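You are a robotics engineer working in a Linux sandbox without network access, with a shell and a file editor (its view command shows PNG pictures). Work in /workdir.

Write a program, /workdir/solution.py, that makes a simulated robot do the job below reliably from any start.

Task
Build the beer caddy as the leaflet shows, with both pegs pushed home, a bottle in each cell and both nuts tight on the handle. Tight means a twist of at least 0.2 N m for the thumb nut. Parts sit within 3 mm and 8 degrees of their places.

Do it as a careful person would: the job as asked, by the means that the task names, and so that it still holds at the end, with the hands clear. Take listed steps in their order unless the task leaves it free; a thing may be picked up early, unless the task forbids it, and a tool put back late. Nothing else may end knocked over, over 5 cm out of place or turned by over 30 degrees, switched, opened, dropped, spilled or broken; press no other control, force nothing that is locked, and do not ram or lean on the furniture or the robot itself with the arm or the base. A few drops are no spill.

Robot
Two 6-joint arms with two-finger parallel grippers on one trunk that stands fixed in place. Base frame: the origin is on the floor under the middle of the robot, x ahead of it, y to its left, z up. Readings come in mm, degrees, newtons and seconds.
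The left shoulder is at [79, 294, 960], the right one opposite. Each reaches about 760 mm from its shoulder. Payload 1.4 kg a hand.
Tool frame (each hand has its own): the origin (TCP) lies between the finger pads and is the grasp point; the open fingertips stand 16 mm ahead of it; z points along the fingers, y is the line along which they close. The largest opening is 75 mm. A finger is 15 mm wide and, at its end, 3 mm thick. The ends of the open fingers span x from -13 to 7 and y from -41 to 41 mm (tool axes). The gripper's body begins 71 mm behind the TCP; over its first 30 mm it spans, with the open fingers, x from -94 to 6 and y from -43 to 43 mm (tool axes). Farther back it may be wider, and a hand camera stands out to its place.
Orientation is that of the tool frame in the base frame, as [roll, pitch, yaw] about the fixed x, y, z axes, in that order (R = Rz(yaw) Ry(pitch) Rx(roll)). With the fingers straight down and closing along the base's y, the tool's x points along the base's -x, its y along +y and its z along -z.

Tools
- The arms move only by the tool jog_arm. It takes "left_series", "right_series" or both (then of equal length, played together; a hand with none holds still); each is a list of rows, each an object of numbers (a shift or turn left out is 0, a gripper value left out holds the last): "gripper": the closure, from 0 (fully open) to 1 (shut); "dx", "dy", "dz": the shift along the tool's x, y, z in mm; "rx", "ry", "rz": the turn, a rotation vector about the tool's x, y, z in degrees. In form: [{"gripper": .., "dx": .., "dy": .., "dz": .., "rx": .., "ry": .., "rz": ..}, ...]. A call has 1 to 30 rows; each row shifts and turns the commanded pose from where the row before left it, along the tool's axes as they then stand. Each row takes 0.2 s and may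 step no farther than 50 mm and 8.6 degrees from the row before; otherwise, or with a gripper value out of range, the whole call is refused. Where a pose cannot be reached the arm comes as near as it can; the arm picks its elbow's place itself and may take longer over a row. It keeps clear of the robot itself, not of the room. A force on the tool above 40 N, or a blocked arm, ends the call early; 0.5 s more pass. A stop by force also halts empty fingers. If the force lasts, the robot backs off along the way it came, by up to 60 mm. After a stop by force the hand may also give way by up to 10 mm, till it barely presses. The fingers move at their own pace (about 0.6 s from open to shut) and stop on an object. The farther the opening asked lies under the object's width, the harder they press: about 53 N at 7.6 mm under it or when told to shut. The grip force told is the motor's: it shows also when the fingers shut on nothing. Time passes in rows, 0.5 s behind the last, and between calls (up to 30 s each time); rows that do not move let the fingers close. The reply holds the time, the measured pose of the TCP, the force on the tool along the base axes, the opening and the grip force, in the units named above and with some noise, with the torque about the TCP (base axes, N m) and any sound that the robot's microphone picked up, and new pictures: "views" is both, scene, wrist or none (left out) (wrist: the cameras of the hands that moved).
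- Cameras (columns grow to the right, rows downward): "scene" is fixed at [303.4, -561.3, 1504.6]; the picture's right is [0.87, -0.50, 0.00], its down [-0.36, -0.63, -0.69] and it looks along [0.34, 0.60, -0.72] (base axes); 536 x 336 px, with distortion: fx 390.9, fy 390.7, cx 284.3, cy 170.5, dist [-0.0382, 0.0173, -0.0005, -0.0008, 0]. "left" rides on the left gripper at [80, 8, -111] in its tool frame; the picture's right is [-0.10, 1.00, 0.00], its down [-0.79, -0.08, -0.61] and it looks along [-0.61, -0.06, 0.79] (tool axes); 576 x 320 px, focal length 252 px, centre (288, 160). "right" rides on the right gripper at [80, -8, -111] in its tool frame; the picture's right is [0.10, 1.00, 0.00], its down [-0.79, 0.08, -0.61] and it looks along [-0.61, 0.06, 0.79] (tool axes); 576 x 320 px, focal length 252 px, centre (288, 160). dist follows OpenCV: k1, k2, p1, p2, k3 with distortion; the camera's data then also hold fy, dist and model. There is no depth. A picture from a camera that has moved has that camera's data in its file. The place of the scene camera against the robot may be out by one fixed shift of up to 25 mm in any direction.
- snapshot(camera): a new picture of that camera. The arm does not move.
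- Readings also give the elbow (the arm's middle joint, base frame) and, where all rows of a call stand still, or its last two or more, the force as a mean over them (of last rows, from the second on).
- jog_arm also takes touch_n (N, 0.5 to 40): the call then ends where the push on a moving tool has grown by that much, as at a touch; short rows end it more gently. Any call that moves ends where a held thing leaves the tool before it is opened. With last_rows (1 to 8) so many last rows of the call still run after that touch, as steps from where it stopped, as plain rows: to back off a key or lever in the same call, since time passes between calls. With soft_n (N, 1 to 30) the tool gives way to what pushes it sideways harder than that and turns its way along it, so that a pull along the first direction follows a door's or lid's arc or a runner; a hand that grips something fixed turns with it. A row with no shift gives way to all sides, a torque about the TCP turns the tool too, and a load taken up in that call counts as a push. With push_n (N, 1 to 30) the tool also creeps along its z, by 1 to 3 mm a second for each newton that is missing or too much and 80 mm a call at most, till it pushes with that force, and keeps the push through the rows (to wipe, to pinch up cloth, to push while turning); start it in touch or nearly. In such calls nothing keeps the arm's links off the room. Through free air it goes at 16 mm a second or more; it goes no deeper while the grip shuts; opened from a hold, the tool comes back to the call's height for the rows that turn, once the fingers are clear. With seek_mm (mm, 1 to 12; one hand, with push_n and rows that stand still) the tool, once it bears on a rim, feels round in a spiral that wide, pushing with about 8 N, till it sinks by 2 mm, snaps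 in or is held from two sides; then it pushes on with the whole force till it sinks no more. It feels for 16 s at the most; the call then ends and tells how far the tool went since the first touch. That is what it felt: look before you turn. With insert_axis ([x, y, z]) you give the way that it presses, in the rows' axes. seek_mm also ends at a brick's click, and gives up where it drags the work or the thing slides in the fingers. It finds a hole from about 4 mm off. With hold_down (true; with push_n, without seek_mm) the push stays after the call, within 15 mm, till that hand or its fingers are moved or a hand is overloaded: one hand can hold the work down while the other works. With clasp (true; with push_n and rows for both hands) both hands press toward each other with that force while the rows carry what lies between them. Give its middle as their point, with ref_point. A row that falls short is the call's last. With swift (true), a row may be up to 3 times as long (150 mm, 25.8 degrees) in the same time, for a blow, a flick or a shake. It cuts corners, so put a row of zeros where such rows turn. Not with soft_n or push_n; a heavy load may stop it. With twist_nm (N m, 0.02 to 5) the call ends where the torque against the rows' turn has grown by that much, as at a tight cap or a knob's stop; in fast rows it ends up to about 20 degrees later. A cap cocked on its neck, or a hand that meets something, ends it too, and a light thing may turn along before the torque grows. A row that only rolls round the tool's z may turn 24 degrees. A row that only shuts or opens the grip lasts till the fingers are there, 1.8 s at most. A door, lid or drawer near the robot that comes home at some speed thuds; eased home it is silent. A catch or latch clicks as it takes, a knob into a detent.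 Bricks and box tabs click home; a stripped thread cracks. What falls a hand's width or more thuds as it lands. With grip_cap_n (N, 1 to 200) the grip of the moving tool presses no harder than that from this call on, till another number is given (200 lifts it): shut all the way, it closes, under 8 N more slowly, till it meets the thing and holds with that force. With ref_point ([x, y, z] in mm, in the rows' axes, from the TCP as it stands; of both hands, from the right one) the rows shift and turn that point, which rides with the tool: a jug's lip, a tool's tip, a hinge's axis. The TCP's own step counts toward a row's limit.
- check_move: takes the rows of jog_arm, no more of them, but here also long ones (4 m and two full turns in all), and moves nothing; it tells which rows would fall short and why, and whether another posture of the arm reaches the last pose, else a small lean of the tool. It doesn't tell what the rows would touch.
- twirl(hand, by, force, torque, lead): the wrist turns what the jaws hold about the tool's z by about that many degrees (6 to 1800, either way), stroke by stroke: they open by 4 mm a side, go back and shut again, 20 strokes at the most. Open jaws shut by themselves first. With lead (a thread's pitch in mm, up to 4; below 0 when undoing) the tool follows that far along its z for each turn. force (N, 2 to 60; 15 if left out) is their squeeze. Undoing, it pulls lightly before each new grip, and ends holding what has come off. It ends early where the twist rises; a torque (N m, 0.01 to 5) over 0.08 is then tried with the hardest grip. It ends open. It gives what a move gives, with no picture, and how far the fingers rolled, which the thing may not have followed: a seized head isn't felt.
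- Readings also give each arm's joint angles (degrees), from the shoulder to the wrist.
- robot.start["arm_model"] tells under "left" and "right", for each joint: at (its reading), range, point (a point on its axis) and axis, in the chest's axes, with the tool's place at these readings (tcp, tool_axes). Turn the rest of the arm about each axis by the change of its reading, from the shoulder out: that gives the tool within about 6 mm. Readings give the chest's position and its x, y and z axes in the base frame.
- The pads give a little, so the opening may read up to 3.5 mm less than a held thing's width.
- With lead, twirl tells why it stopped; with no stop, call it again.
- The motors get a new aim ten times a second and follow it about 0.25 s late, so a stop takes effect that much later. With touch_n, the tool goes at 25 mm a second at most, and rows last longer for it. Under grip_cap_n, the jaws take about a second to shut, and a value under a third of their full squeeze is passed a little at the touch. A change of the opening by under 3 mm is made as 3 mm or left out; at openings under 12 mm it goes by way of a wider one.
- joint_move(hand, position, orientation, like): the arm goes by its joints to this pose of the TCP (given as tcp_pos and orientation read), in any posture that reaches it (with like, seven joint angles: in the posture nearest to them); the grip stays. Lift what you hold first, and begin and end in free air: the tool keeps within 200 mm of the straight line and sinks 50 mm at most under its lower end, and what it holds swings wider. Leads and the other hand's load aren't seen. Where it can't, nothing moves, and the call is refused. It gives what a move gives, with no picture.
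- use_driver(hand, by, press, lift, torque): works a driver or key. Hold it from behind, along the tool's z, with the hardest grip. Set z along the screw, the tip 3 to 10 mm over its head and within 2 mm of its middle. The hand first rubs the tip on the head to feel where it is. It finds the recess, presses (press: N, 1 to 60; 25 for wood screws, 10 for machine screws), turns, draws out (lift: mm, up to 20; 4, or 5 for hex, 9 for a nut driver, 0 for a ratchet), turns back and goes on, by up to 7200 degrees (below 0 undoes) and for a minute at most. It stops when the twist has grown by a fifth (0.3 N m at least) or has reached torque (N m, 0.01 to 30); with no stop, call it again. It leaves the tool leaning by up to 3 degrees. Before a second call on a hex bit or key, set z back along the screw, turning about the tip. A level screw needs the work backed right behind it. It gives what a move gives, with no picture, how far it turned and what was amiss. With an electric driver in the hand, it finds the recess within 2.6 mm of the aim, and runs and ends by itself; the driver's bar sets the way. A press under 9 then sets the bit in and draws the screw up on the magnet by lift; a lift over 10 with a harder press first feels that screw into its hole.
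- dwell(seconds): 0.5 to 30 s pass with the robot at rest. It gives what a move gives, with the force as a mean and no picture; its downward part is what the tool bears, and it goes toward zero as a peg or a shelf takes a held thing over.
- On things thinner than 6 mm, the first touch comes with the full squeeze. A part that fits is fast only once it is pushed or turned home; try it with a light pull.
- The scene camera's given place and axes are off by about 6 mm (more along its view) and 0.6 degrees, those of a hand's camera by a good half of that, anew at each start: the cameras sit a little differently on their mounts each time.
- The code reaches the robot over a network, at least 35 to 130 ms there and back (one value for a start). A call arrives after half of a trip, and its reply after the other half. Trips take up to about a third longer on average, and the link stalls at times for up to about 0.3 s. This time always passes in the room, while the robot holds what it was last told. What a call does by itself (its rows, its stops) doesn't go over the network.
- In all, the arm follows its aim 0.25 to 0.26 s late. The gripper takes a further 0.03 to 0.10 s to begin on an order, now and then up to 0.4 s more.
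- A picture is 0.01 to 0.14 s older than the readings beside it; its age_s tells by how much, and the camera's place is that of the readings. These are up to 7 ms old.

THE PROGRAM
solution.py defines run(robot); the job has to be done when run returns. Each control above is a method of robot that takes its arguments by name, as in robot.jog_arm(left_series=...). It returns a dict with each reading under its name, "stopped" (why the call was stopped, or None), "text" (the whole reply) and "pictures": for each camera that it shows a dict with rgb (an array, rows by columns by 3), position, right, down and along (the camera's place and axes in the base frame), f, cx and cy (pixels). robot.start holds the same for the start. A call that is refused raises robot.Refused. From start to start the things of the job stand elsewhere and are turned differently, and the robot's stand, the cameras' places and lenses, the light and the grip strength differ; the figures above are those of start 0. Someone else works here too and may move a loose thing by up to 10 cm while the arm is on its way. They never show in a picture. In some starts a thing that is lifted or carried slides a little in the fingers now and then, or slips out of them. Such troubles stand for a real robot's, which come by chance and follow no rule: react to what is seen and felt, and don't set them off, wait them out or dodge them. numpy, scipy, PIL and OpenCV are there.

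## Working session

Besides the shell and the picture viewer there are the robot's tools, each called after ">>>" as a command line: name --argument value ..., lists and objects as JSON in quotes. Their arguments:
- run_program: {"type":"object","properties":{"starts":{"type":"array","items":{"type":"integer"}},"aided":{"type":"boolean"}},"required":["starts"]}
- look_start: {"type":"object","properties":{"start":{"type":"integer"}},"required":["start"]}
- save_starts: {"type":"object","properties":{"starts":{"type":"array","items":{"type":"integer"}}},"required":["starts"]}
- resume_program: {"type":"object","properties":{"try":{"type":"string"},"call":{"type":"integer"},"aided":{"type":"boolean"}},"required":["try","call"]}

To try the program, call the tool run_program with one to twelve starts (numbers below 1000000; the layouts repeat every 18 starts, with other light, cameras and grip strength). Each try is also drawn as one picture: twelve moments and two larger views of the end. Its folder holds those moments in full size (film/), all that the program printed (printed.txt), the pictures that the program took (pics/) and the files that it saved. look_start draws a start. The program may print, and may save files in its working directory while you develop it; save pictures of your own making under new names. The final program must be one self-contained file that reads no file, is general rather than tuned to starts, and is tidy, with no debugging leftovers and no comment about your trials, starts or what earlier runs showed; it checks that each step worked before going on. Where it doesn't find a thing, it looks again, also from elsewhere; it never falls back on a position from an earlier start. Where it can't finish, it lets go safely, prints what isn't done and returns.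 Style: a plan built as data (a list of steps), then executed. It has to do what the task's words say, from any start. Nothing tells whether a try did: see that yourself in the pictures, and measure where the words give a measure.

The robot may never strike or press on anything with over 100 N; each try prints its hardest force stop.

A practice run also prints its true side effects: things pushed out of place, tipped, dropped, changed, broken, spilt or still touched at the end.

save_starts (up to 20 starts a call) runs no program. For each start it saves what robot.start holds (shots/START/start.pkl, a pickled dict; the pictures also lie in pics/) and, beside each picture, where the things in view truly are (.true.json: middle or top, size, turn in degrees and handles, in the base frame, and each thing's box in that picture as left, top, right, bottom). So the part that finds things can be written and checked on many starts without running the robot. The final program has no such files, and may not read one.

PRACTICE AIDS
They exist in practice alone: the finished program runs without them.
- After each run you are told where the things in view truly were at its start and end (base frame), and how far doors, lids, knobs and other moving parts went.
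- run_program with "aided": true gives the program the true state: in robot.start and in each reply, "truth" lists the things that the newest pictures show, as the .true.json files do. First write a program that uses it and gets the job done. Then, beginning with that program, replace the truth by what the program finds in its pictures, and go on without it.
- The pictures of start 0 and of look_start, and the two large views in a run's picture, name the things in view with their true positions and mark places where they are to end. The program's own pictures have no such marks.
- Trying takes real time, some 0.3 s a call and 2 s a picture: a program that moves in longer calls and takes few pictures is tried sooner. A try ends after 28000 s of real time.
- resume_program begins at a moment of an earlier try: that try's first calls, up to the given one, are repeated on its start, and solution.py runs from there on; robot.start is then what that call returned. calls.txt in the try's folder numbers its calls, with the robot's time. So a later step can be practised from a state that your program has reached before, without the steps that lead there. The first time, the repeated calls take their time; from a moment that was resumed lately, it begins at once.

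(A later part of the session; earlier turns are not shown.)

```bash
cd /workdir && cat src/p9_bench.py
```

```text
# ---------------------------------------------------------------- work on the bench

GRIPPED = np.array([1.2, 0.25, 1.2, 0.4, 1.2, 0.4])  # doubt about a part in the fingers, along the tool's axes
# Points over the worktop that a search has to see: just above it, and as high as a bottle's cap.
GRID = np.mgrid[WORKTOP[0, 0] + 15:WORKTOP[1, 0]:28, WORKTOP[0, 1]:WORKTOP[1, 1]:28, 12:166:150].reshape(3, -1).T


class Bench:
    """Finds, takes, moves and sets down things."""

    def __init__(self, robot):
        self.arms = Arms(robot)
        self.world = self.arms.world
        self.unseen, self.vain_looks = np.ones(len(GRID)), 0
        self.site, self.reserved, self.uses = None, [], {}
        views = {hand: View(robot.start["pictures"][hand]) for hand in HANDS}
        for hand in HANDS:
            self.look(hand, view=views[hand])
        find_missing(self.world, "left", views["left"])

    @property
    def floor(self):
        return self.world.all("floor")[0]

    @property
    def grid(self):
        return apply(AHEAD if self.world.bench is None else self.world.bench, GRID)

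    def check_grip(self, hand):
        """Tells whether a hand has lost what it held; over its rack or seat, a part mostly falls back into that."""
        world, thing = self.world, self.world.held(hand)
        if thing is None or holds(thing.kind, world.opening[hand]):
            return False
        parent, pose, seat = thing.berth
        if parent and norm((world.pose(parent) @ pose - world.pose(thing))[:2, 3]) < 20:
            world.put(thing, parent, pose, spread(1, z=1, tilt=0.7, yaw=0.7))
            thing.seat = seat
        else:
            self.lose(thing)
        self.release(hand, thing.kind)
        return True

    def look(self, hand, watched=(), view=None):
        world = self.world
        if any([self.check_grip(holder) for holder in HANDS]):
            raise Changed("a part has slipped out of the fingers")
        scores = absorb(world, hand, view or self.arms.picture(hand), watched)
        if watched and any(floor.misses >= 4 for floor in world.all("floor")):
            raise Changed("the caddy is not where it was")
        if world.bench is not None:
            camera = world.pose(world.camera[hand])
            nearness = np.minimum(300 / np.linalg.norm(self.grid - camera[:3, 3], axis=1), 1) ** 2
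            self.unseen *= 1 - 0.8 * nearness * Outlook(world, hand).shown(camera, self.grid)
        return scores

    def go_to_any(self, hand, choices):
        """Goes to the first of some sets of joint angles to which there is a way; tells whether there was one."""
        for joints in choices[:16:5]:
            with contextlib.suppress(NoWay):
                self.arms.travel(hand, joints)
                return True
        return False

    def view_from(self, hand, choices, watched=()):
        return self.look(hand, watched) if self.go_to_any(hand, choices) else {}

    def face(self, thing, eye=None):
        """Takes a hand to where it sees a thing well, by default the nearest free one; gives that hand."""
        world, point = self.world, apply(self.world.pose(thing), thing.shape.corners.mean(0))
        eye = eye or min(HANDS, key=lambda hand: (bool(world.held(hand)), norm(point - arm_base(hand))))
        self.go_to_any(eye, Outlook(world, eye).on_pair(thing, [self.floor], point, np.array([1, 1, 1, 0.3, 0.3, 0])))
        return eye

    def rest(self, hand):
        pose = frame((265, 320 * side_of(hand), 1050), pointing(-25 * side_of(hand), 18))
        joints = self.world.joints_to(hand, pose)
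        if norm(joints - self.world.joints[hand]) > 8 and not self.world.held(hand):
            self.arms.travel(hand, joints)
            self.look(hand)

    def make_room(self, hand):
        """Takes the other arm out of the way; if this one hems it in, this one goes first."""
        try:
            self.rest(other(hand))
        except NoWay:
            self.arms.withdraw(hand)
            self.rest(hand)
            self.rest(other(hand))

    def reach(self, hand, tools, opening=None):
        """Takes the tool to the first of some poses, with the other arm clear of them all."""
        world = self.world
        joints = [world.joints_to(hand, tool) for tool in tools]
        space = Room(world, hand, opening)
        passed = [*np.linspace(world.joints[hand], joints[0], 8), *joints]
        if min(space.gaps(angles)[space.other_arm].min() for angles in passed) < 30:
            self.make_room(hand)
        try:
            self.arms.travel(hand, joints[0], opening)
        except NoWay:
            self.make_room(hand)
            self.arms.travel(hand, joints[0], opening)

    def search(self, kinds):
        """Takes one more look for things of these kinds, at what has been seen least."""
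        world = self.world
        points, known = self.grid, len(world.things)
        wanted = self.unseen * np.where(GRID[:, 2] > 100, "bottle" in kinds, kinds != ["bottle"])
        free = [hand for hand in HANDS if not world.held(hand)]
        weights = {hand: wanted * soft(side_of(hand) * points[:, 1] + 60, 50) for hand in free}
        hand = max(free, key=lambda hand: weights[hand].sum() * world.random.uniform(0.6, 1))
        self.unseen **= 0.75
        self.view_from(hand, Outlook(world, hand).on_points(points, weights[hand] ** 2))
        self.vain_looks = (self.vain_looks + 1) * (len(world.things) <= known)

    def find(self, kind):
        """Looks about while parts are missing, longest for those that are needed now, and checks each new find."""
        world = self.world
        while True:
            kinds = [sought.members[-1][0] for sought in missing(world)]
            needed = {"end board", "floor", "bottle"} & set(kinds) or kind in kinds and not stock(world, kind)
            if kinds and self.vain_looks < (25 if needed else 10):
                self.search(kinds)
            elif needed:
                self.vain_looks = 0
                raise Trouble("not found: " + ", ".join(kinds))
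            elif doubtful(world):
                thing = doubtful(world)[0]
                with contextlib.suppress(Changed):
                    self.confirm(self.face(thing), thing)
                thing.found_from = None
            else:
                return

    def survey(self, _seats):
        """Finds the parts; then both cameras learn their places anew on all of them, so that no early mismatch lasts."""
        world = self.world
        self.find("floor")
        world.distrust()
        for thing in world.things:
            if thing.parent is None:
                unsettle(world, thing, 3)
        for count, hand in enumerate(HANDS * 5):
            if count < 4 or is_adrift(world, hand):
                points = skins([(thing.shape, world.pose(thing)) for thing in world.things if not is_loose(thing)], 40.0)
                weights = np.concatenate([np.full(len(own), world.random.random() / len(own) ** 0.7) for own in points])
                self.view_from(hand, Outlook(world, hand).on_points(np.vstack(points), weights))
        if any(is_adrift(world, hand) for hand in HANDS):
            raise Changed("the cameras do not agree on where the parts are")

    def lose(self, thing):
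        """Gives up a thing's place; it will be looked for, first round where it was."""
        away = np.linalg.norm(self.grid[:, :2] - self.world.pose(thing)[:2, 3], axis=1)
        self.unseen, self.vain_looks = np.maximum(self.unseen, 0.15 + np.exp(-(away / 120) ** 2)), 0
        if thing in self.world.things:
            self.world.things.remove(thing)

    def confirm(self, hand, thing, least=0.44):
        """Looks at a thing that is about to be taken, allowing that it may have been moved."""
        world, view = self.world, self.arms.picture(hand)
        loose = thing.parent is None
        for width in (1, 7):
            if loose:
                world.loosen(thing, ON_BENCH * [width, width, 1, 1, 1, 1.5 * width])
            agreement, outline = self.look(hand, [thing], view).get(thing, (1, 0))
            if thing not in world.things:
                break
            if agreement > min(least if loose else 0.2, (outline - 5) / 25) or thing.seat:
                return
        self.lose(thing)
        self.look(hand, view=view)
        raise Changed(f"the {thing.kind} is not where it was")

    def grasp(self, move):
        """Shuts the fingers on the thing of a move."""
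        world, arms, hand, thing = self.world, self.arms, move.hand, move.thing
        handling = HANDLING[thing.kind]
        turn = inv(world.pose(thing)) @ min(alike(thing.kind, world.pose(thing)),
                                            key=lambda pose: norm(difference(pose, move.take.pose)[1]))
        self.reach(hand, move.take.tools, handling.width + handling.play)
        for mm, least in ((20, 0.44), (0, 0.34)):  # close by, the thing lies in the hand's shadow
            self.confirm(hand, thing, least)
            tool = world.pose(thing) @ turn @ move.grip
            shift, twist = difference(move.take.tools[1], tool)
            if norm(shift) > 9 or norm(twist) > 9:
                raise Changed(f"the {thing.kind} has been moved")
            arms.line(hand, *([backed(tool, 42)] * (mm > 0)), backed(tool, mm), mm=8 if mm else 4, free=mm > 0)
        arms.settle(hand, tool, 2.0, 2)
        width, thing.grip = arms.grip(hand, 0), move.grip
        if not holds(thing.kind, width):
            arms.grip(hand, handling.width + handling.play)
            arms.line(hand, backed(arms.tool(hand), 45))
            raise Changed(f"the fingers shut to {width:.1f} mm instead of holding the {thing.kind}")
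        return turn

    def note_grip(self, hand, thing, slip=np.eye(4), doubt=1.0):
        """Starts afresh on how a thing sits in the fingers."""
        self.world.put(thing, self.world.tool[hand], slip @ inv(thing.grip), EXACT)
        self.world.loosen(thing, doubt * GRIPPED, self.arms.tool(hand))

    def take(self, move):
        """Takes a thing and lifts it free; one that has entered its seat stays in it."""
        world, arms, hand, thing = self.world, self.arms, move.hand, move.thing
        turn = self.grasp(move)
        seat, thing.berth = thing.seat, (thing.parent, thing.pose, thing.seat)
        started = seat and is_started(seat, thing.pose)
        shift, twist = difference(frame(), inv(arms.tool(hand)) @ world.pose(thing) @ turn @ move.grip)
        self.note_grip(hand, thing, frame(shift * [1, 0, 1], from_rotvec(twist * [0, 1, 0])))
        thing.seat = None
        if not started:
            way = -(seat.entry + 10) * world.pose(self.floor)[:3, :3] @ seat.way if seat else HANDLING[thing.kind].rise * UP
            arms.line(hand, shifted(arms.tool(hand), way), mm=6, free=False)
        self.look(hand)

    def release(self, hand, kind):
        """Takes the strain off an arm and opens its fingers."""
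        with contextlib.suppress(Trouble):
            self.arms.follow(hand, [self.world.joints[hand]], free=False)
        self.arms.grip(hand, HANDLING[kind].width + HANDLING[kind].play, grip_cap_n=200)

    def let_go(self, hand, kind):
        self.release(hand, kind)
        self.arms.withdraw(hand)

    def set_down(self, move):
        world, arms, hand, thing = self.world, self.arms, move.hand, move.thing
        spot = move.give.pose
        self.reach(hand, [raised(spot, HANDLING[thing.kind].rise) @ inv(thing.pose), *move.give.tools])
        world.loosen(thing, SLID, arms.tool(hand))
        self.look(hand)
        arms.line(hand, raised(spot, 8) @ inv(thing.pose), mm=8)
        arms.line(hand, raised(spot, -1.5) @ inv(thing.pose), mm=3, free=False)
        there = world.pose(thing)
        world.put(thing, None, flat(*there[:2, 3], spot[2, 3], yaw_of(there)), ON_BENCH * [3, 3, 1, 1, 1, 4])
        self.let_go(hand, thing.kind)
        self.look(hand, [thing])

    def park(self, thing, taboo=(), uses=None, depth=0):
        """Moves a thing out of the way, or to where one of the given moves can take it."""
        later, needed = uses or self.uses.get(thing.kind, []), uses is not None
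        choices = [(self.reserved + list(taboo), needed), (taboo, needed)] + [(self.reserved, False)] * needed
        move = next(filter(None, (parking_for(self.world, thing, bodies, later, strict, self.site)
                                  for bodies, strict in choices)), None)
        if move is None:
            if thing.parent is None:
                self.confirm(self.face(thing), thing)
                self.give_way(thing)
            raise NoWay(f"there is no place to which the {thing.kind} can be moved")
        if move.take and move.take.blockers and depth < 3:
            bodies = arm_space(self.world, move.hand, thing.kind, move.take.tools)
            return self.park(move.take.blockers[0], list(taboo) + bodies, depth=depth + 1)
        if move.take:
            self.take(move)
        self.set_down(move)

    def give_way(self, thing):
        """Slides the caddy off a thing that it hems in, once no nearer approach has helped."""
        world, now = self.world, self.world.pose(self.floor)
        if world.margin > 1 or within_grasp(world, thing):
            return
        for site in (shifted(now, mm * rot("z", angle)[:, 0]) for mm in (50, 90) for angle in (0, 45, -45, 90, -90)):
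            moves = slides_between(world, self.floor, now, site) if within_grasp(world, thing, site) else []
            if moves and not moves[0].take.blockers:
                return self.slide(moves[0])

    def reserve(self, *stages):
        """Notes, for each site and its seats, the space that the caddy and the hands will need, and the grips that suit."""
        self.site, self.reserved, self.uses = stages[-1][0], [], {}
        for site, seats in stages:
            self.reserved.append((SHAPES["turning space"], site))
            for seat, moves in zip(seats, rehearse(self.world, self.floor, site, seats)):
                for move in moves[:1]:
                    self.reserved += arm_space(self.world, move.hand, seat.kind, move.give.tools[::2] + move.take.tools[:2])
                self.uses[seat.kind] = sorted(self.uses.get(seat.kind, []) + moves[:4], key=lambda move: move.cost)

    def slide(self, move):
        """Slides the caddy along the path of a move."""
        world, arms, hand, floor = self.world, self.arms, move.hand, self.floor
        self.grasp(move)
        in_hand, path = inv(arms.tool(hand)) @ world.pose(floor), move.give.pose
        try:
            arms.drag(hand, [pose @ inv(path[0]) @ world.pose(floor) for pose in path[1:]], in_hand)
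        finally:
            there = arms.tool(hand) @ in_hand
            flip = 180 * (move.thing is floor and yaw_of(there) < 0)
            world.put(floor, None, flat(*there[:2, 3], BENCH_Z, yaw_of(there) + flip), ON_BENCH * [4, 4, 1, 1, 1, 3])
            self.let_go(hand, move.thing.kind)
        self.look(hand)

    def slide_to(self, site):
        """Slides the caddy to a site; what lies in its path, or would be hemmed in by it, is moved first."""
        world = self.world
        for _ in range(12):
            self.find("floor")
            moves = slides_between(world, self.floor, world.pose(self.floor), site)
            if not moves:
                break
            near = [thing for thing in filter(is_loose, world.things) if norm(thing.pose[:2, 3] - site[:2, 3]) < 220]
            blockers = moves[0].take.blockers or [
                thing for thing in near if not within_grasp(world, thing, site) and within_grasp(world, thing)]
            if not blockers:
                return self.slide(moves[0])
            taboo = arm_space(self.world, moves[0].hand, moves[0].thing.kind, moves[0].take.tools[::2])
            self.park(blockers[0], taboo + [(SHAPES["turning space"], pose) for pose in moves[0].give.pose])
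        raise Changed("the caddy's path is not free")

    def move_caddy(self, seats):
        """Brings the caddy to where the arms can serve the next seats; tells whether it had to be moved."""
        world = self.world
        self.find("floor")
        early = list(itertools.takewhile(lambda seat: seat.kind in ("end board", "peg"), seats))
        for_pegs = any(seat.kind == "peg" and not lodger(world, seat) for seat in early)
        route = route_to(world, self.floor, sites_for(world, self.floor, early if for_pegs else seats[:6], for_pegs))
        if route is None:
            raise NoWay("there is no place for the caddy that the arms can reach")
        goal = route[-1] if route else world.pose(self.floor)
        if for_pegs:
            self.reserve((goal, early), (site_at(world, *usual_site(world, False)[0]), seats[len(early):]))
        else:
            self.reserve((goal, seats))
        for site in route:
            self.slide_to(site)
            shift, turn = difference(site, world.pose(self.floor))
            if norm(shift) > 30 or norm(turn) > 15:
                raise Changed("the caddy has not followed the hand")
        return bool(route)
```

```bash
cd /workdir && cat src/pa_fitting.py src/pb_finishing.py src/pc_plan.py
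```

```text
# ---------------------------------------------------------------- leading parts into their seats

# How a part is led in. It goes corner first: lead is that corner. profile has rows of (mm still to go,
# dip of the x side, dip of the y side, yaw), from where it is let go back to where it sets out;
# gates are where it may catch on a rim; force (N) is the last push that it gets.
Course = namedtuple("Course", "lead profile gates force", defaults=[0.5])
COURSES = {
    "end board": Course((6, 40, 0), [(0, 0, 0, 0), (8, 0, 0, 0), (17, 6, 3, 0), (40, 6, 3, 0)], (20,)),
    "peg": Course((26, 0, 0), [(0, 0, 0, 0), (58, 0, 0, 0)], (38, 18), 2.0),
    "slat": Course((64.5, 4, 0), [(0, 0, 0, 0), (70, 0, 0, 0), (79, 1.5, 7, 0), (104, 1.5, 7, 0)], (84,)),
    "notched divider": Course((59.5, 3, 0), [(0, 0, 0, 0), (1, 0, 0, 0), (6, 1.2, 7, 0), (14, 1.2, 7, 0),
                                             (66, 1.2, 0, 0), (76, 1.2, 0, 16), (100, 1.2, 0, 16)], (80, 8)),
    "forked divider": Course((0, 3, 32), [(23, 0, 5.5, 0), (69, 0, 5.5, 0), (80, 0, 5.5, 28), (100, 0, 5.5, 46)], (64, 32)),
    "bottle": Course((27, 0, 0), [(0, 0, 0, 0), (54, 0, 0, 0), (62, 3, 0, 0), (92, 3, 0, 0)], (72, 64)),
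    "handle": Course((66, 0, 0), [(0, 0, 0, 0), (14, 0, 0, 0), (23, 2.5, 0, 0), (52, 2.5, 0, 0)], (32, 26)),
    "nut": Course((0, 0, 0), [(9, 0, 0, 0), (36, 0, 0, 0)], (16,)),
}
MATTERS = {"peg": [1, 1, 2.5, 1, 1, 0.5], "nut": [1, 1, 1, 0.3, 0.3, 0], "bottle": [0.6, 0.6, 0.6, 0.6, 0.6, 0]}
LEEWAY = {"peg": 2.2, "nut": 15, "bottle": 2.8}  # mm by which these may be off their places once they are let go
# How these may shift and turn in their seats, along the floor's axes.
PLAY = {"peg": [0.3, 0.3, 0.3, 8, 0.7, 0.5], "notched divider": [0.3, 0.3, 0.3, 0.3, 3, 0.3], "bottle": spread(1, tilt=0.3)}
WOBBLE = np.array([0.15, 0.15, 0.03, 0.15, 0.5, 0.1])  # of a board in its mortise, along its own axes


class Way:
    """The poses, in the floor's frame, through which a part goes to its seat."""

    def __init__(self, seat, pose, signs=(1, 1, 1)):
        self.seat, self.home, self.signs, self.course = seat, pose, np.array(signs), COURSES[seat.kind]
        self.lead = np.array(self.course.lead) * [*signs[:2], 1]
        self.levels, *self.angles = np.array(self.course.profile, float).T
        self.start, self.end = self.levels[-1], self.levels[0]
        self.strays = np.zeros((2, 3))  # how far the rim at each gate stands off its place

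    def pose(self, togo, shift=np.zeros(3), swing=0.0):
        dip_x, dip_y, yaw = self.signs * [np.interp(togo, self.levels, column) for column in self.angles]
        dipped = frame(self.lead, rot("z", swing) @ rot("y", dip_x) @ rot("x", -dip_y)) @ frame(-self.lead)
        stray = self.strays[sum(togo < gate - 4.5 for gate in self.course.gates[:-1])]
        return shifted(self.home @ flat(0, 0, 0, yaw) @ dipped, shift + stray - togo * self.seat.way)

    def togo(self, pose):
        return float((apply(self.home, self.lead) - apply(pose, self.lead)) @ self.seat.way)

    def feeling(self, levels, effort):
        """Steps of (mm to go, shift, swing, force) through these levels that feel round, the wider the more effort."""
        sides, force = ring(1, 8) @ np.linalg.svd(self.seat.way[None])[2][1:], (1 + 0.3 * effort) * self.seat.way
        steps = [(level, 0.6 * effort * side, 0.4 * effort * np.sin(0.3 * turn), force + 0.25 * effort * side)
                 for turn, level in enumerate(levels, 1) for side in [sides[turn % 8]]]
        return steps + [(levels[-1], np.zeros(3), 0, force)]


class Fitter(Bench):
    """Brings parts to the caddy and fits them."""

    def on_floor(self, thing):
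        return inv(self.world.pose(self.floor)) @ self.world.pose(thing)

    def tool_to(self, thing, pose):
        """The tool's pose that has a held thing at a pose in the floor's frame."""
        return self.world.pose(self.floor) @ pose @ inv(thing.pose)

    def touched(self, mm=0.7):
        """Allows that a touch has shifted the caddy and rocked its boards."""
        for floor in self.world.all("floor"):
            unsettle(self.world, floor, mm)
        for board in self.world.all("end board"):
            if board.seat:
                self.world.loosen(board, WOBBLE * min(mm / 0.7, 1), self.world.pose(board))

    def aim_at_studs(self, way):
        """Leads a way to the tips of the studs as they stand, since the boards may lean."""
        tips = [apply(board.pose, (0, 0, 237)) for board in self.world.all("end board")]
        tips.sort(key=lambda tip: norm(tip - apply(way.home, way.lead)))
        way.strays = np.array([(x - np.copysign(66, x), y, 0) for x, y, _ in tips])

    def best_way(self, hand, thing, seat):
        """Of the like ways in which a held thing may go in, the one that leaves the arm most room."""
        world, room = self.world, gripper_room(self.world, hand, seat.kind)
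        if is_started(seat, self.on_floor(thing)):
            home = min(alike(seat.kind, seat.pose), key=lambda pose: norm(difference(pose, self.on_floor(thing))[1]))
        else:
            home = on_caddy(room, world.pose(self.floor), seat, inv(thing.pose), 1.0).pose
        if home is None:
            raise NoWay(f"the {hand} hand can't bring the {seat.kind} to its place as it holds it")

        def cost(way):
            joints = [world.joints_to(hand, self.tool_to(thing, way.pose(togo))) for togo in way.levels]
            return sum(4 / max(joint_room(q) + 2, 0.1) + 6 / max(room.clearance(q) + 2, 0.1) for q in joints)

        return min((Way(seat, home, signs) for signs in itertools.product((1, -1), repeat=3)), key=cost)

    def doubt_of(self, thing, point):
        """How far off (mm) a thing may stand from where it is thought to be on the caddy; also what counts in that."""
        weights = np.array([1, 1, 0.6, 0.3, 0.3, 0.8]) * MATTERS.get(thing.kind, 1)
        return np.sqrt(np.diag(self.world.doubt(thing, self.floor, point)) @ weights ** 2 / 3), weights

    def watch(self, hand, thing, way):
        """Looks until it is known closely how a held thing stands to the caddy; gives the hand that sees it best."""
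        world, eye = self.world, hand
        tools = [self.tool_to(thing, way.pose(togo)) for togo in (way.seat.entry, way.end)]
        others = [world.joints[hand]] + [world.joints_to(hand, tool) for tool in tools + [backed(tools[-1])]]
        self.look(hand, [thing])
        for _ in range(4):
            point = apply(world.pose(thing), way.lead)
            doubt, weights = self.doubt_of(thing, point)
            if doubt < 0.3:
                break
            eye = other(hand)
            views = Outlook(world, eye, others=others).on_pair(thing, members(world, self.floor), point, weights)
            self.view_from(eye, views, [thing])
        return eye

    def lead_to(self, hand, thing, way, togo, free=True):
        """Moves a held thing along its way, without force."""
        levels = np.linspace(way.togo(self.on_floor(thing)), togo, 5)[1:]
        self.arms.line(hand, *(self.tool_to(thing, way.pose(level)) for level in levels), mm=6, free=free)

    def press(self, hand, thing, way, steps):
        """Leads a held thing through steps of (mm to go, shift, swing, force); gives how far it has yet to go."""
        world, turn = self.world, self.world.pose(self.floor)[:3, :3]
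        point = thing.pose[:3, 3]
        joints = [world.joints_to(hand, self.tool_to(thing, way.pose(*step[:3]))) for step in steps]
        self.arms.send({hand: self.arms.steer(hand, joints, [(point, turn @ step[3]) for step in steps])[0]})
        return way.togo(self.on_floor(thing))

    def review(self, hand, thing, eye):
        """Looks at a held thing after it has touched the caddy; gives it in the floor's frame."""
        self.touched()
        self.world.loosen(thing, SLID, self.arms.tool(hand))
        self.look(eye, [thing])
        return self.on_floor(thing)

    def lead_in(self, hand, thing, way, eye):
        """Advances a held thing, feeling round wherever it catches; tells whether it got to its place."""
        seat, still = way.seat, np.zeros(3)
        togo, stride, effort = way.togo(self.on_floor(thing)), 4.0, 0
        while effort < 6 and togo > way.end + 2:
            goal = max([togo - stride, way.end - 1.5] + [gate - 4 for gate in way.course.gates if gate < togo - 1])
            if effort == 0:
                levels = np.linspace(togo, goal, int((togo - goal) / 3) + 3)[1:]
                steps = [(level, still, 0, 0.5 * seat.way) for level in levels]
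            else:
                goal = togo - 2
                steps = way.feeling([goal] * 20, effort)
            before, togo = togo, self.press(hand, thing, way, steps + steps[-1:])
            if effort and (thing.kind == "peg" or effort % 3 == 0):  # a peg that catches shoves the caddy along
                togo = way.togo(self.review(hand, thing, eye))
            went = before - togo > max(0.5 * (before - goal), 2 if effort else 0)
            stride, effort = min(2 * stride, 20) if went and togo < goal + 2.5 else 4.0, 0 if went else effort + 1
        if togo < way.end + 3:  # it may have dropped in while it was still dipped
            self.press(hand, thing, way, [(way.end - 0.5, still, 0, way.course.force * seat.way)] * 3)
        return togo < way.end + 3

    def line_up(self, hand, thing, way, eye):
        """Brings a held thing to just before its seat, by eye."""
        for gap in (8, 3):
            self.lead_to(hand, thing, way, way.seat.entry + gap)
            self.look(eye, [thing])
            if thing.kind in ("handle", "nut"):
                self.aim_at_studs(way)
        self.arms.settle(hand, self.tool_to(thing, way.pose(way.seat.entry + 2)), 0.8)

    def fit(self, hand, thing, seat):
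        """Carries a held thing to its seat and leads it in; gives the way that it went."""
        way = self.best_way(hand, thing, seat)
        if not is_started(seat, self.on_floor(thing)):
            tools = [self.tool_to(thing, way.pose(togo)) for togo in (way.start, seat.entry, way.end)]
            self.reach(hand, tools + [backed(tools[-1])])
        thing.berth = self.floor, way.home, seat
        for _ in range(3):
            self.world.loosen(thing, SLID, self.arms.tool(hand))
            eye = self.watch(hand, thing, way)
            if not is_started(seat, self.on_floor(thing)):
                self.line_up(hand, thing, way, eye)
            done = self.lead_in(hand, thing, way, eye)
            pose = self.review(hand, thing, eye)
            if done and way.togo(pose) < way.end + 4 or is_lodged(seat, pose):
                return way
            if not done:
                self.back_out(hand)
        raise Changed(f"the {thing.kind} does not go into its place")

    def push_home(self, move):
        """Pinches a lodged peg and works it in by feel, a little farther than it can go; a soft grip lets it find its line."""
        hand, peg, way = move.hand, move.thing, Way(move.thing.seat, move.thing.seat.pose)
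        self.grasp(move)
        togo, peg.berth = way.togo(peg.pose), (self.floor, peg.pose, peg.seat)
        self.world.attach(peg, self.world.tool[hand])
        peg.seat = None
        self.arms.grip(hand, 0, grip_cap_n=6)
        self.press(hand, peg, way, way.feeling(np.linspace(togo, -5, 29), effort=2))
        self.leave(hand, peg, way)
        self.touched(3.0)

    def back_out(self, hand):
        """Draws a held thing out of its seat, if it is in it; a lodged peg is left there, since the caddy would follow it."""
        thing = self.world.held(hand)
        seat = thing and thing.berth[2]
        for _ in range(3):
            if not seat or not is_started(wider := seat._replace(entry=seat.entry + 14), self.on_floor(thing)):
                return
            way = self.best_way(hand, thing, wider)
            if is_lodged(seat, self.on_floor(thing)):
                return self.leave(hand, thing, Way(seat, seat.pose))
            self.lead_to(hand, thing, way, way.start, free=False)
            self.review(hand, thing, hand)

    def leave(self, hand, thing, way):
        """Opens the fingers on a thing that is at its seat."""
        poses = {"peg": way.pose(max(way.togo(self.on_floor(thing)), 0)), "nut": way.pose(way.end)}
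        self.world.put(thing, self.floor, poses.get(thing.kind, way.home), spread(0.3))
        thing.seat = way.seat
        self.release(hand, thing.kind)

    def centre(self, hand, bottle, way):
        """Lifts a bottle that stands between the open fingers over to the middle of its cell, if it is off it.

        Only while a bottle stands free does its cap tell where its foot is."""
        world, arms = self.world, self.arms
        for _ in range(3):
            world.loosen(bottle, 1.5 * ON_BENCH)
            for eye in HANDS:
                self.look(eye, [bottle])
            log('   centre',bottle.pose[:3,3]-way.home[:3,3])
            if norm((bottle.pose - way.home)[:2, 3]) < 1.9:
                return
            world.attach(bottle, world.tool[hand])
            bottle.seat = None
            arms.grip(hand, 0)
            arms.settle(hand, self.tool_to(bottle, way.pose(3)), 0.5, 4)
            self.lead_to(hand, bottle, way, -1, free=False)
            self.leave(hand, bottle, way)

    def sits(self, thing, seat, within=None):
        """Looks until it has seen where a part on the caddy lies; tells whether that is so near to its seat.

        Each further round of looks starts afresh, from better viewpoints and with more doubt."""
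        within, middle = within or LEEWAY.get(thing.kind, 2.5), thing.shape.corners.mean(0) * UP
        play, found = PLAY.get(thing.kind, spread(0.3, z=0.3, tilt=0.7, yaw=0.3)), []
        for doubt in (0, within / 2, within / 2 + 8):
            self.world.put(thing, self.floor, short_of(seat, doubt) if doubt else thing.pose,
                           play + (doubt or 0.5 + within / 5) * np.abs([*seat.way, 0, 0, 0]))
            scores = [(0, 1e-6)]
            for eye in HANDS:
                scores.append(self.look(self.face(thing, eye) if doubt else eye, [thing]).get(thing, (0, 0)))
            agreements, outline = np.array(scores).T
            agreement = np.average(agreements, weights=outline)
            log('   sits',thing.kind,np.array(scores[1:]).ravel(),apply(thing.pose, middle) - apply(seat.pose, middle),difference(seat.pose,thing.pose)[1])
            if outline.sum() > 8 and agreement > 0.48:
                rolled = thing.kind == "peg" and tilt_of(thing.pose) > 7
                if norm(apply(thing.pose, middle) - apply(seat.pose, middle)) < within and not rolled:
                    return True
                found.append((agreement, thing.pose))
        pose = max(found, key=lambda entry: entry[0])[1] if found else None
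        if pose is None and outline.sum() > 15 and agreement < 0.25:
            self.lose(thing)
        elif thing.kind == "peg":  # one that has crept out and rolled is hard to make out, and a push does it no harm
            self.world.put(thing, self.floor, short_of(seat, left_to_go(seat, pose) if found else 5),
                           spread(0.2) + 1.5 * np.abs([*seat.way, 0, 0, 0]))
            return False
        elif found:  # the fingers will square it as they shut
            thing.pose = frame(pose[:3, 3], seat.pose[:3, :3]) if is_started(seat, pose) else pose
            return False
        raise Changed(f"the {thing.kind} is not seen at its place")

    def free_hands(self, kept=None):
        """Sets down what the hands hold, except a part of the kind to be kept."""
        for thing in filter(None, map(self.world.held, HANDS)):
            if thing.kind != kept:
                self.park(thing)

    def prepare(self, seats):
        """Gives a move for a part for the first of the seats, or for the one that sits badly in it.

        Loose things are put out of its way, and the caddy is moved if need be."""
        world, seat = self.world, seats[0]
        for _ in range(12):
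            self.find(seat.kind)
            site, misfits = world.pose(self.floor), list(filter(None, [occupant(world, seat)]))
            things = misfits or stock(world, seat.kind)
            if not things:
                raise Trouble(f"the {seat.kind} is lost")
            moves = moves_to(world, seat, site, things, ignore=misfits)
            if moves and not moves[0].take.blockers + moves[0].give.blockers:
                return moves[0]
            uses = moves_to(world, seat, site, [None], ignore=things)
            if moves:
                tools = moves[0].take.tools + moves[0].give.tools
                blockers = moves[0].take.blockers + moves[0].give.blockers
                self.park(blockers[0], arm_space(world, moves[0].hand, seat.kind, tools))
            elif uses and is_loose(things[0]):
                things.sort(key=lambda thing: norm(world.pose(thing)[:2, 3] - arm_base(uses[0].hand)[:2]))
                self.park(max(things, key=lambda thing: within_grasp(world, thing)), uses=uses)
            elif not self.move_caddy(seats):
                break
        raise NoWay(f"no way was found to bring the {seat.kind} to its place")

    def bring(self, seats):
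        """Fits the part that a hand holds to the first of the seats, or else fetches one for it."""
        world = self.world
        if not any(map(world.held, HANDS)):
            move = self.prepare(seats)
            if lodger(world, seats[0]):
                self.push_home(move)
                return self.arms.withdraw(move.hand)
            self.take(move)
        hand = next(hand for hand in HANDS if world.held(hand))
        thing = world.held(hand)
        way = self.fit(hand, thing, seats[0])
        self.leave(hand, thing, way)
        if thing.kind == "bottle":
            self.centre(hand, thing, way)
        self.arms.withdraw(hand)

    def add(self, seats):
        """Fits a part to the first of the seats, unless one sits there as it should."""
        world, seat = self.world, seats[0]
        thing = occupant(world, seat)
        if thing and self.sits(thing, seat):
            return
        past = lodger(world, seat) and left_to_go(seat, thing.pose) < 14  # so it is through its board already
        if seat.through and not past and not any(map(world.held, HANDS)):
            self.add([seat.through, *seats])
        self.free_hands(None if thing else seat.kind)
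        self.bring(seats)
        if not self.sits(occupant(world, seat), seat):
            raise Changed(f"the {seat.kind} sits badly")


# ---------------------------------------------------------------- the nuts, and coping with mishaps

TIGHT = 0.2  # N m; a nut counts as tight once the twists read on it exceed this by as much again in all


class Builder(Fitter):
    """Adds the steps that are more than fitting one part."""

    def turn_nut(self, hand, nut, tools):
        """Leads the shut hand through the poses of a stroke, a few at a time; yields the twist (N m) each time.

        It shows both in the torque reading and in how far the soft wrist trails. The pads soon roll
        off a tight nut, so a stroke begins with single poses and ends once they have."""
        world, arms = self.world, self.arms
        down = apply(inv(tools[0]), world.pose(nut)[:3, 3]), -1.5 * UP
        for part in np.split(tools, [1, 2, 3, *range(4, len(tools) - 1, 3)])[1:]:
            if not holds("nut", world.opening[hand]):
                return
            joints = [world.joints_to(hand, tool) for tool in [*part, part[-1]]]
            try:
                arms.send({hand: arms.steer(hand, joints, [down] * len(joints))[0]})
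            except Stopped:
                return
            trailing = STIFFNESS[5] * (difference(part[-1], arms.tool(hand))[1][2] - 0.6)
            log('      twist %.2f %.2f'%(trailing,arms.reply[hand + "_ft_torque"][2]),arms.force(hand),difference(part[-1], arms.tool(hand))[0],world.opening[hand])
            yield (trailing + arms.reply[hand + "_ft_torque"][2]) / 2

    def tighten(self, seats):
        """Turns a nut down its stud, stroke by stroke, until it is tight on the handle."""
        world, arms, nut = self.world, self.arms, occupant(self.world, seats[0])
        stroke, opening = stroke_round(world, nut), HANDLING["nut"].width + HANDLING["nut"].play
        if stroke is None:
            self.move_caddy(seats)
            raise Changed("no hand could turn the nut")
        hand, grip, turns = stroke
        hole = world.all("handle")[0].pose @ inv(HANDLE_SEAT.pose)
        hole = min((apply(hole, seat.pose[:3, 3]) for seat in NUT_SEATS), key=lambda place: norm(place - nut.pose[:3, 3]))
        world.put(nut, self.floor, flat(*hole[:2], nut.pose[2, 3]), spread(0.3, z=1.0, tilt=0.5))
        log('stroke',hand,tilt_of(grip),turns)

        def tools(step=7.2):
            return [flat(*world.pose(nut)[:3, 3], turn) @ grip for turn in np.arange(turns[0], turns[-1] - 1, -step)]

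        self.reach(hand, [backed(tools()[0], 25)] + tools(30), opening)
        surplus = 0.0
        for count in range(60):
            for mm in (15, 0)[count > 0:]:
                world.loosen(nut, [0, 0, 0.5, 0, 0, 0])
                self.look(hand, [nut])
                arms.settle(hand, backed(tools()[0], mm), 1.5, 2)
            log('   nut',self.on_floor(nut)[:3,3],difference(tools(10)[0], arms.tool(hand))[0])
            arms.grip(hand, 0)
            for twist in self.turn_nut(hand, nut, tools()):
                surplus += max(twist - TIGHT, 0)
                if surplus > TIGHT:
                    break
            arms.grip(hand, opening)
            self.touched(0.3)
            if surplus > TIGHT:
                arms.withdraw(hand)
                if self.sits(nut, seats[0], 3.0):
                    return
                raise Changed("the nut has seized above the handle")
            reached = np.argmin([norm(difference(tool, arms.tool(hand))[1]) for tool in tools(8)])
            arms.follow(hand, [world.joints_to(hand, tool) for tool in tools(8)[reached::-1]], free=False)
        raise Trouble("the nut does not get tight")

    def recover(self, kind=None, afresh=False):
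        """After a mishap: draws the hands back, looks again and sets down what is not of the kind needed next.

        afresh: what has been learnt about the arms and their grips is put in doubt."""
        for hand in HANDS:
            self.check_grip(hand)
            self.back_out(hand)
            if afresh and self.world.held(hand):
                self.note_grip(hand, self.world.held(hand), doubt=2.0)
        if afresh:
            self.world.distrust()
        self.touched(2.0)
        for hand in HANDS:
            self.arms.withdraw(hand)
            self.look(hand)
            if any(floor.misses for floor in self.world.all("floor")):
                self.rest(hand)
        self.free_hands(kind)

    def carry_out(self, step, seats):
        """Does a step, trying again after each mishap and accepting less and less room; tells whether it is done."""
        self.world.margin = 4.0
        for attempt in range(12):
            try:
                if attempt:
                    self.recover(seats[0].kind if attempt % 3 else None, afresh=attempt % 3 == 2)
                step.action(self, seats)
                return True
            except Exception as trouble:  # whatever it was, the hands must not be left in the work
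                print(f"{step.title}: {trouble}")
                self.world.margin = max(self.world.margin - (1.0 if isinstance(trouble, NoWay) else 0.3), 1.0)
        return False

    def clear_hands(self):
        """Sets down what is still held and takes both hands away from the work."""
        for hand in HANDS:
            for action in (self.recover, functools.partial(self.rest, hand)):
                    action()


# ---------------------------------------------------------------- the plan

# A step: its title, what does it, and the seats that it serves; the action also gets the seats of the later steps.
Step = namedtuple("Step", "title action seats")
PLAN = [
    Step("find the parts", Builder.survey, []),
    Step("slide the floor to where each arm gets at one end", Builder.move_caddy, []),
    *(Step("stand an end board in the floor", Builder.add, [seat]) for seat in BOARD_SEATS),
    *(Step("push a peg home", Builder.add, [seat]) for seat in PEG_SEATS),
    Step("slide the caddy close before the robot", Builder.move_caddy, []),
    *(Step("slide a slat into the grooves", Builder.add, [seat]) for seat in SLAT_SEATS),
    Step("stand the notched divider in its slot", Builder.add, [NOTCHED_SEAT]),
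    Step("cross it with the forked divider", Builder.add, [FORKED_SEAT]),
    *(Step("make sure that a peg has stayed home", Builder.add, [seat]) for seat in PEG_SEATS),
    *(Step("put a bottle into a cell", Builder.add, [seat]) for seat in BOTTLE_SEATS),
    Step("lay the handle over the studs", Builder.add, [HANDLE_SEAT]),
    *(Step("set a nut on its stud", Builder.add, [seat]) for seat in NUT_SEATS),
    *(Step("screw a nut tight", Builder.tighten, [seat]) for seat in NUT_SEATS),
    Step("make sure that the first nut is still tight", Builder.tighten, NUT_SEATS[:1]),
    *(Step("make sure that a peg is still home", Builder.add, [seat]) for seat in PEG_SEATS),
]


def seats_from(number):
    return [seat for step in PLAN[number:] for seat in step.seats]


def run(robot):
    builder = Builder(robot)
    for number, step in enumerate(PLAN):
        if not builder.carry_out(step, seats_from(number)):
            print("Not done: " + "; ".join(step.title for step in PLAN[number:]))
            break
    builder.clear_hands()
```

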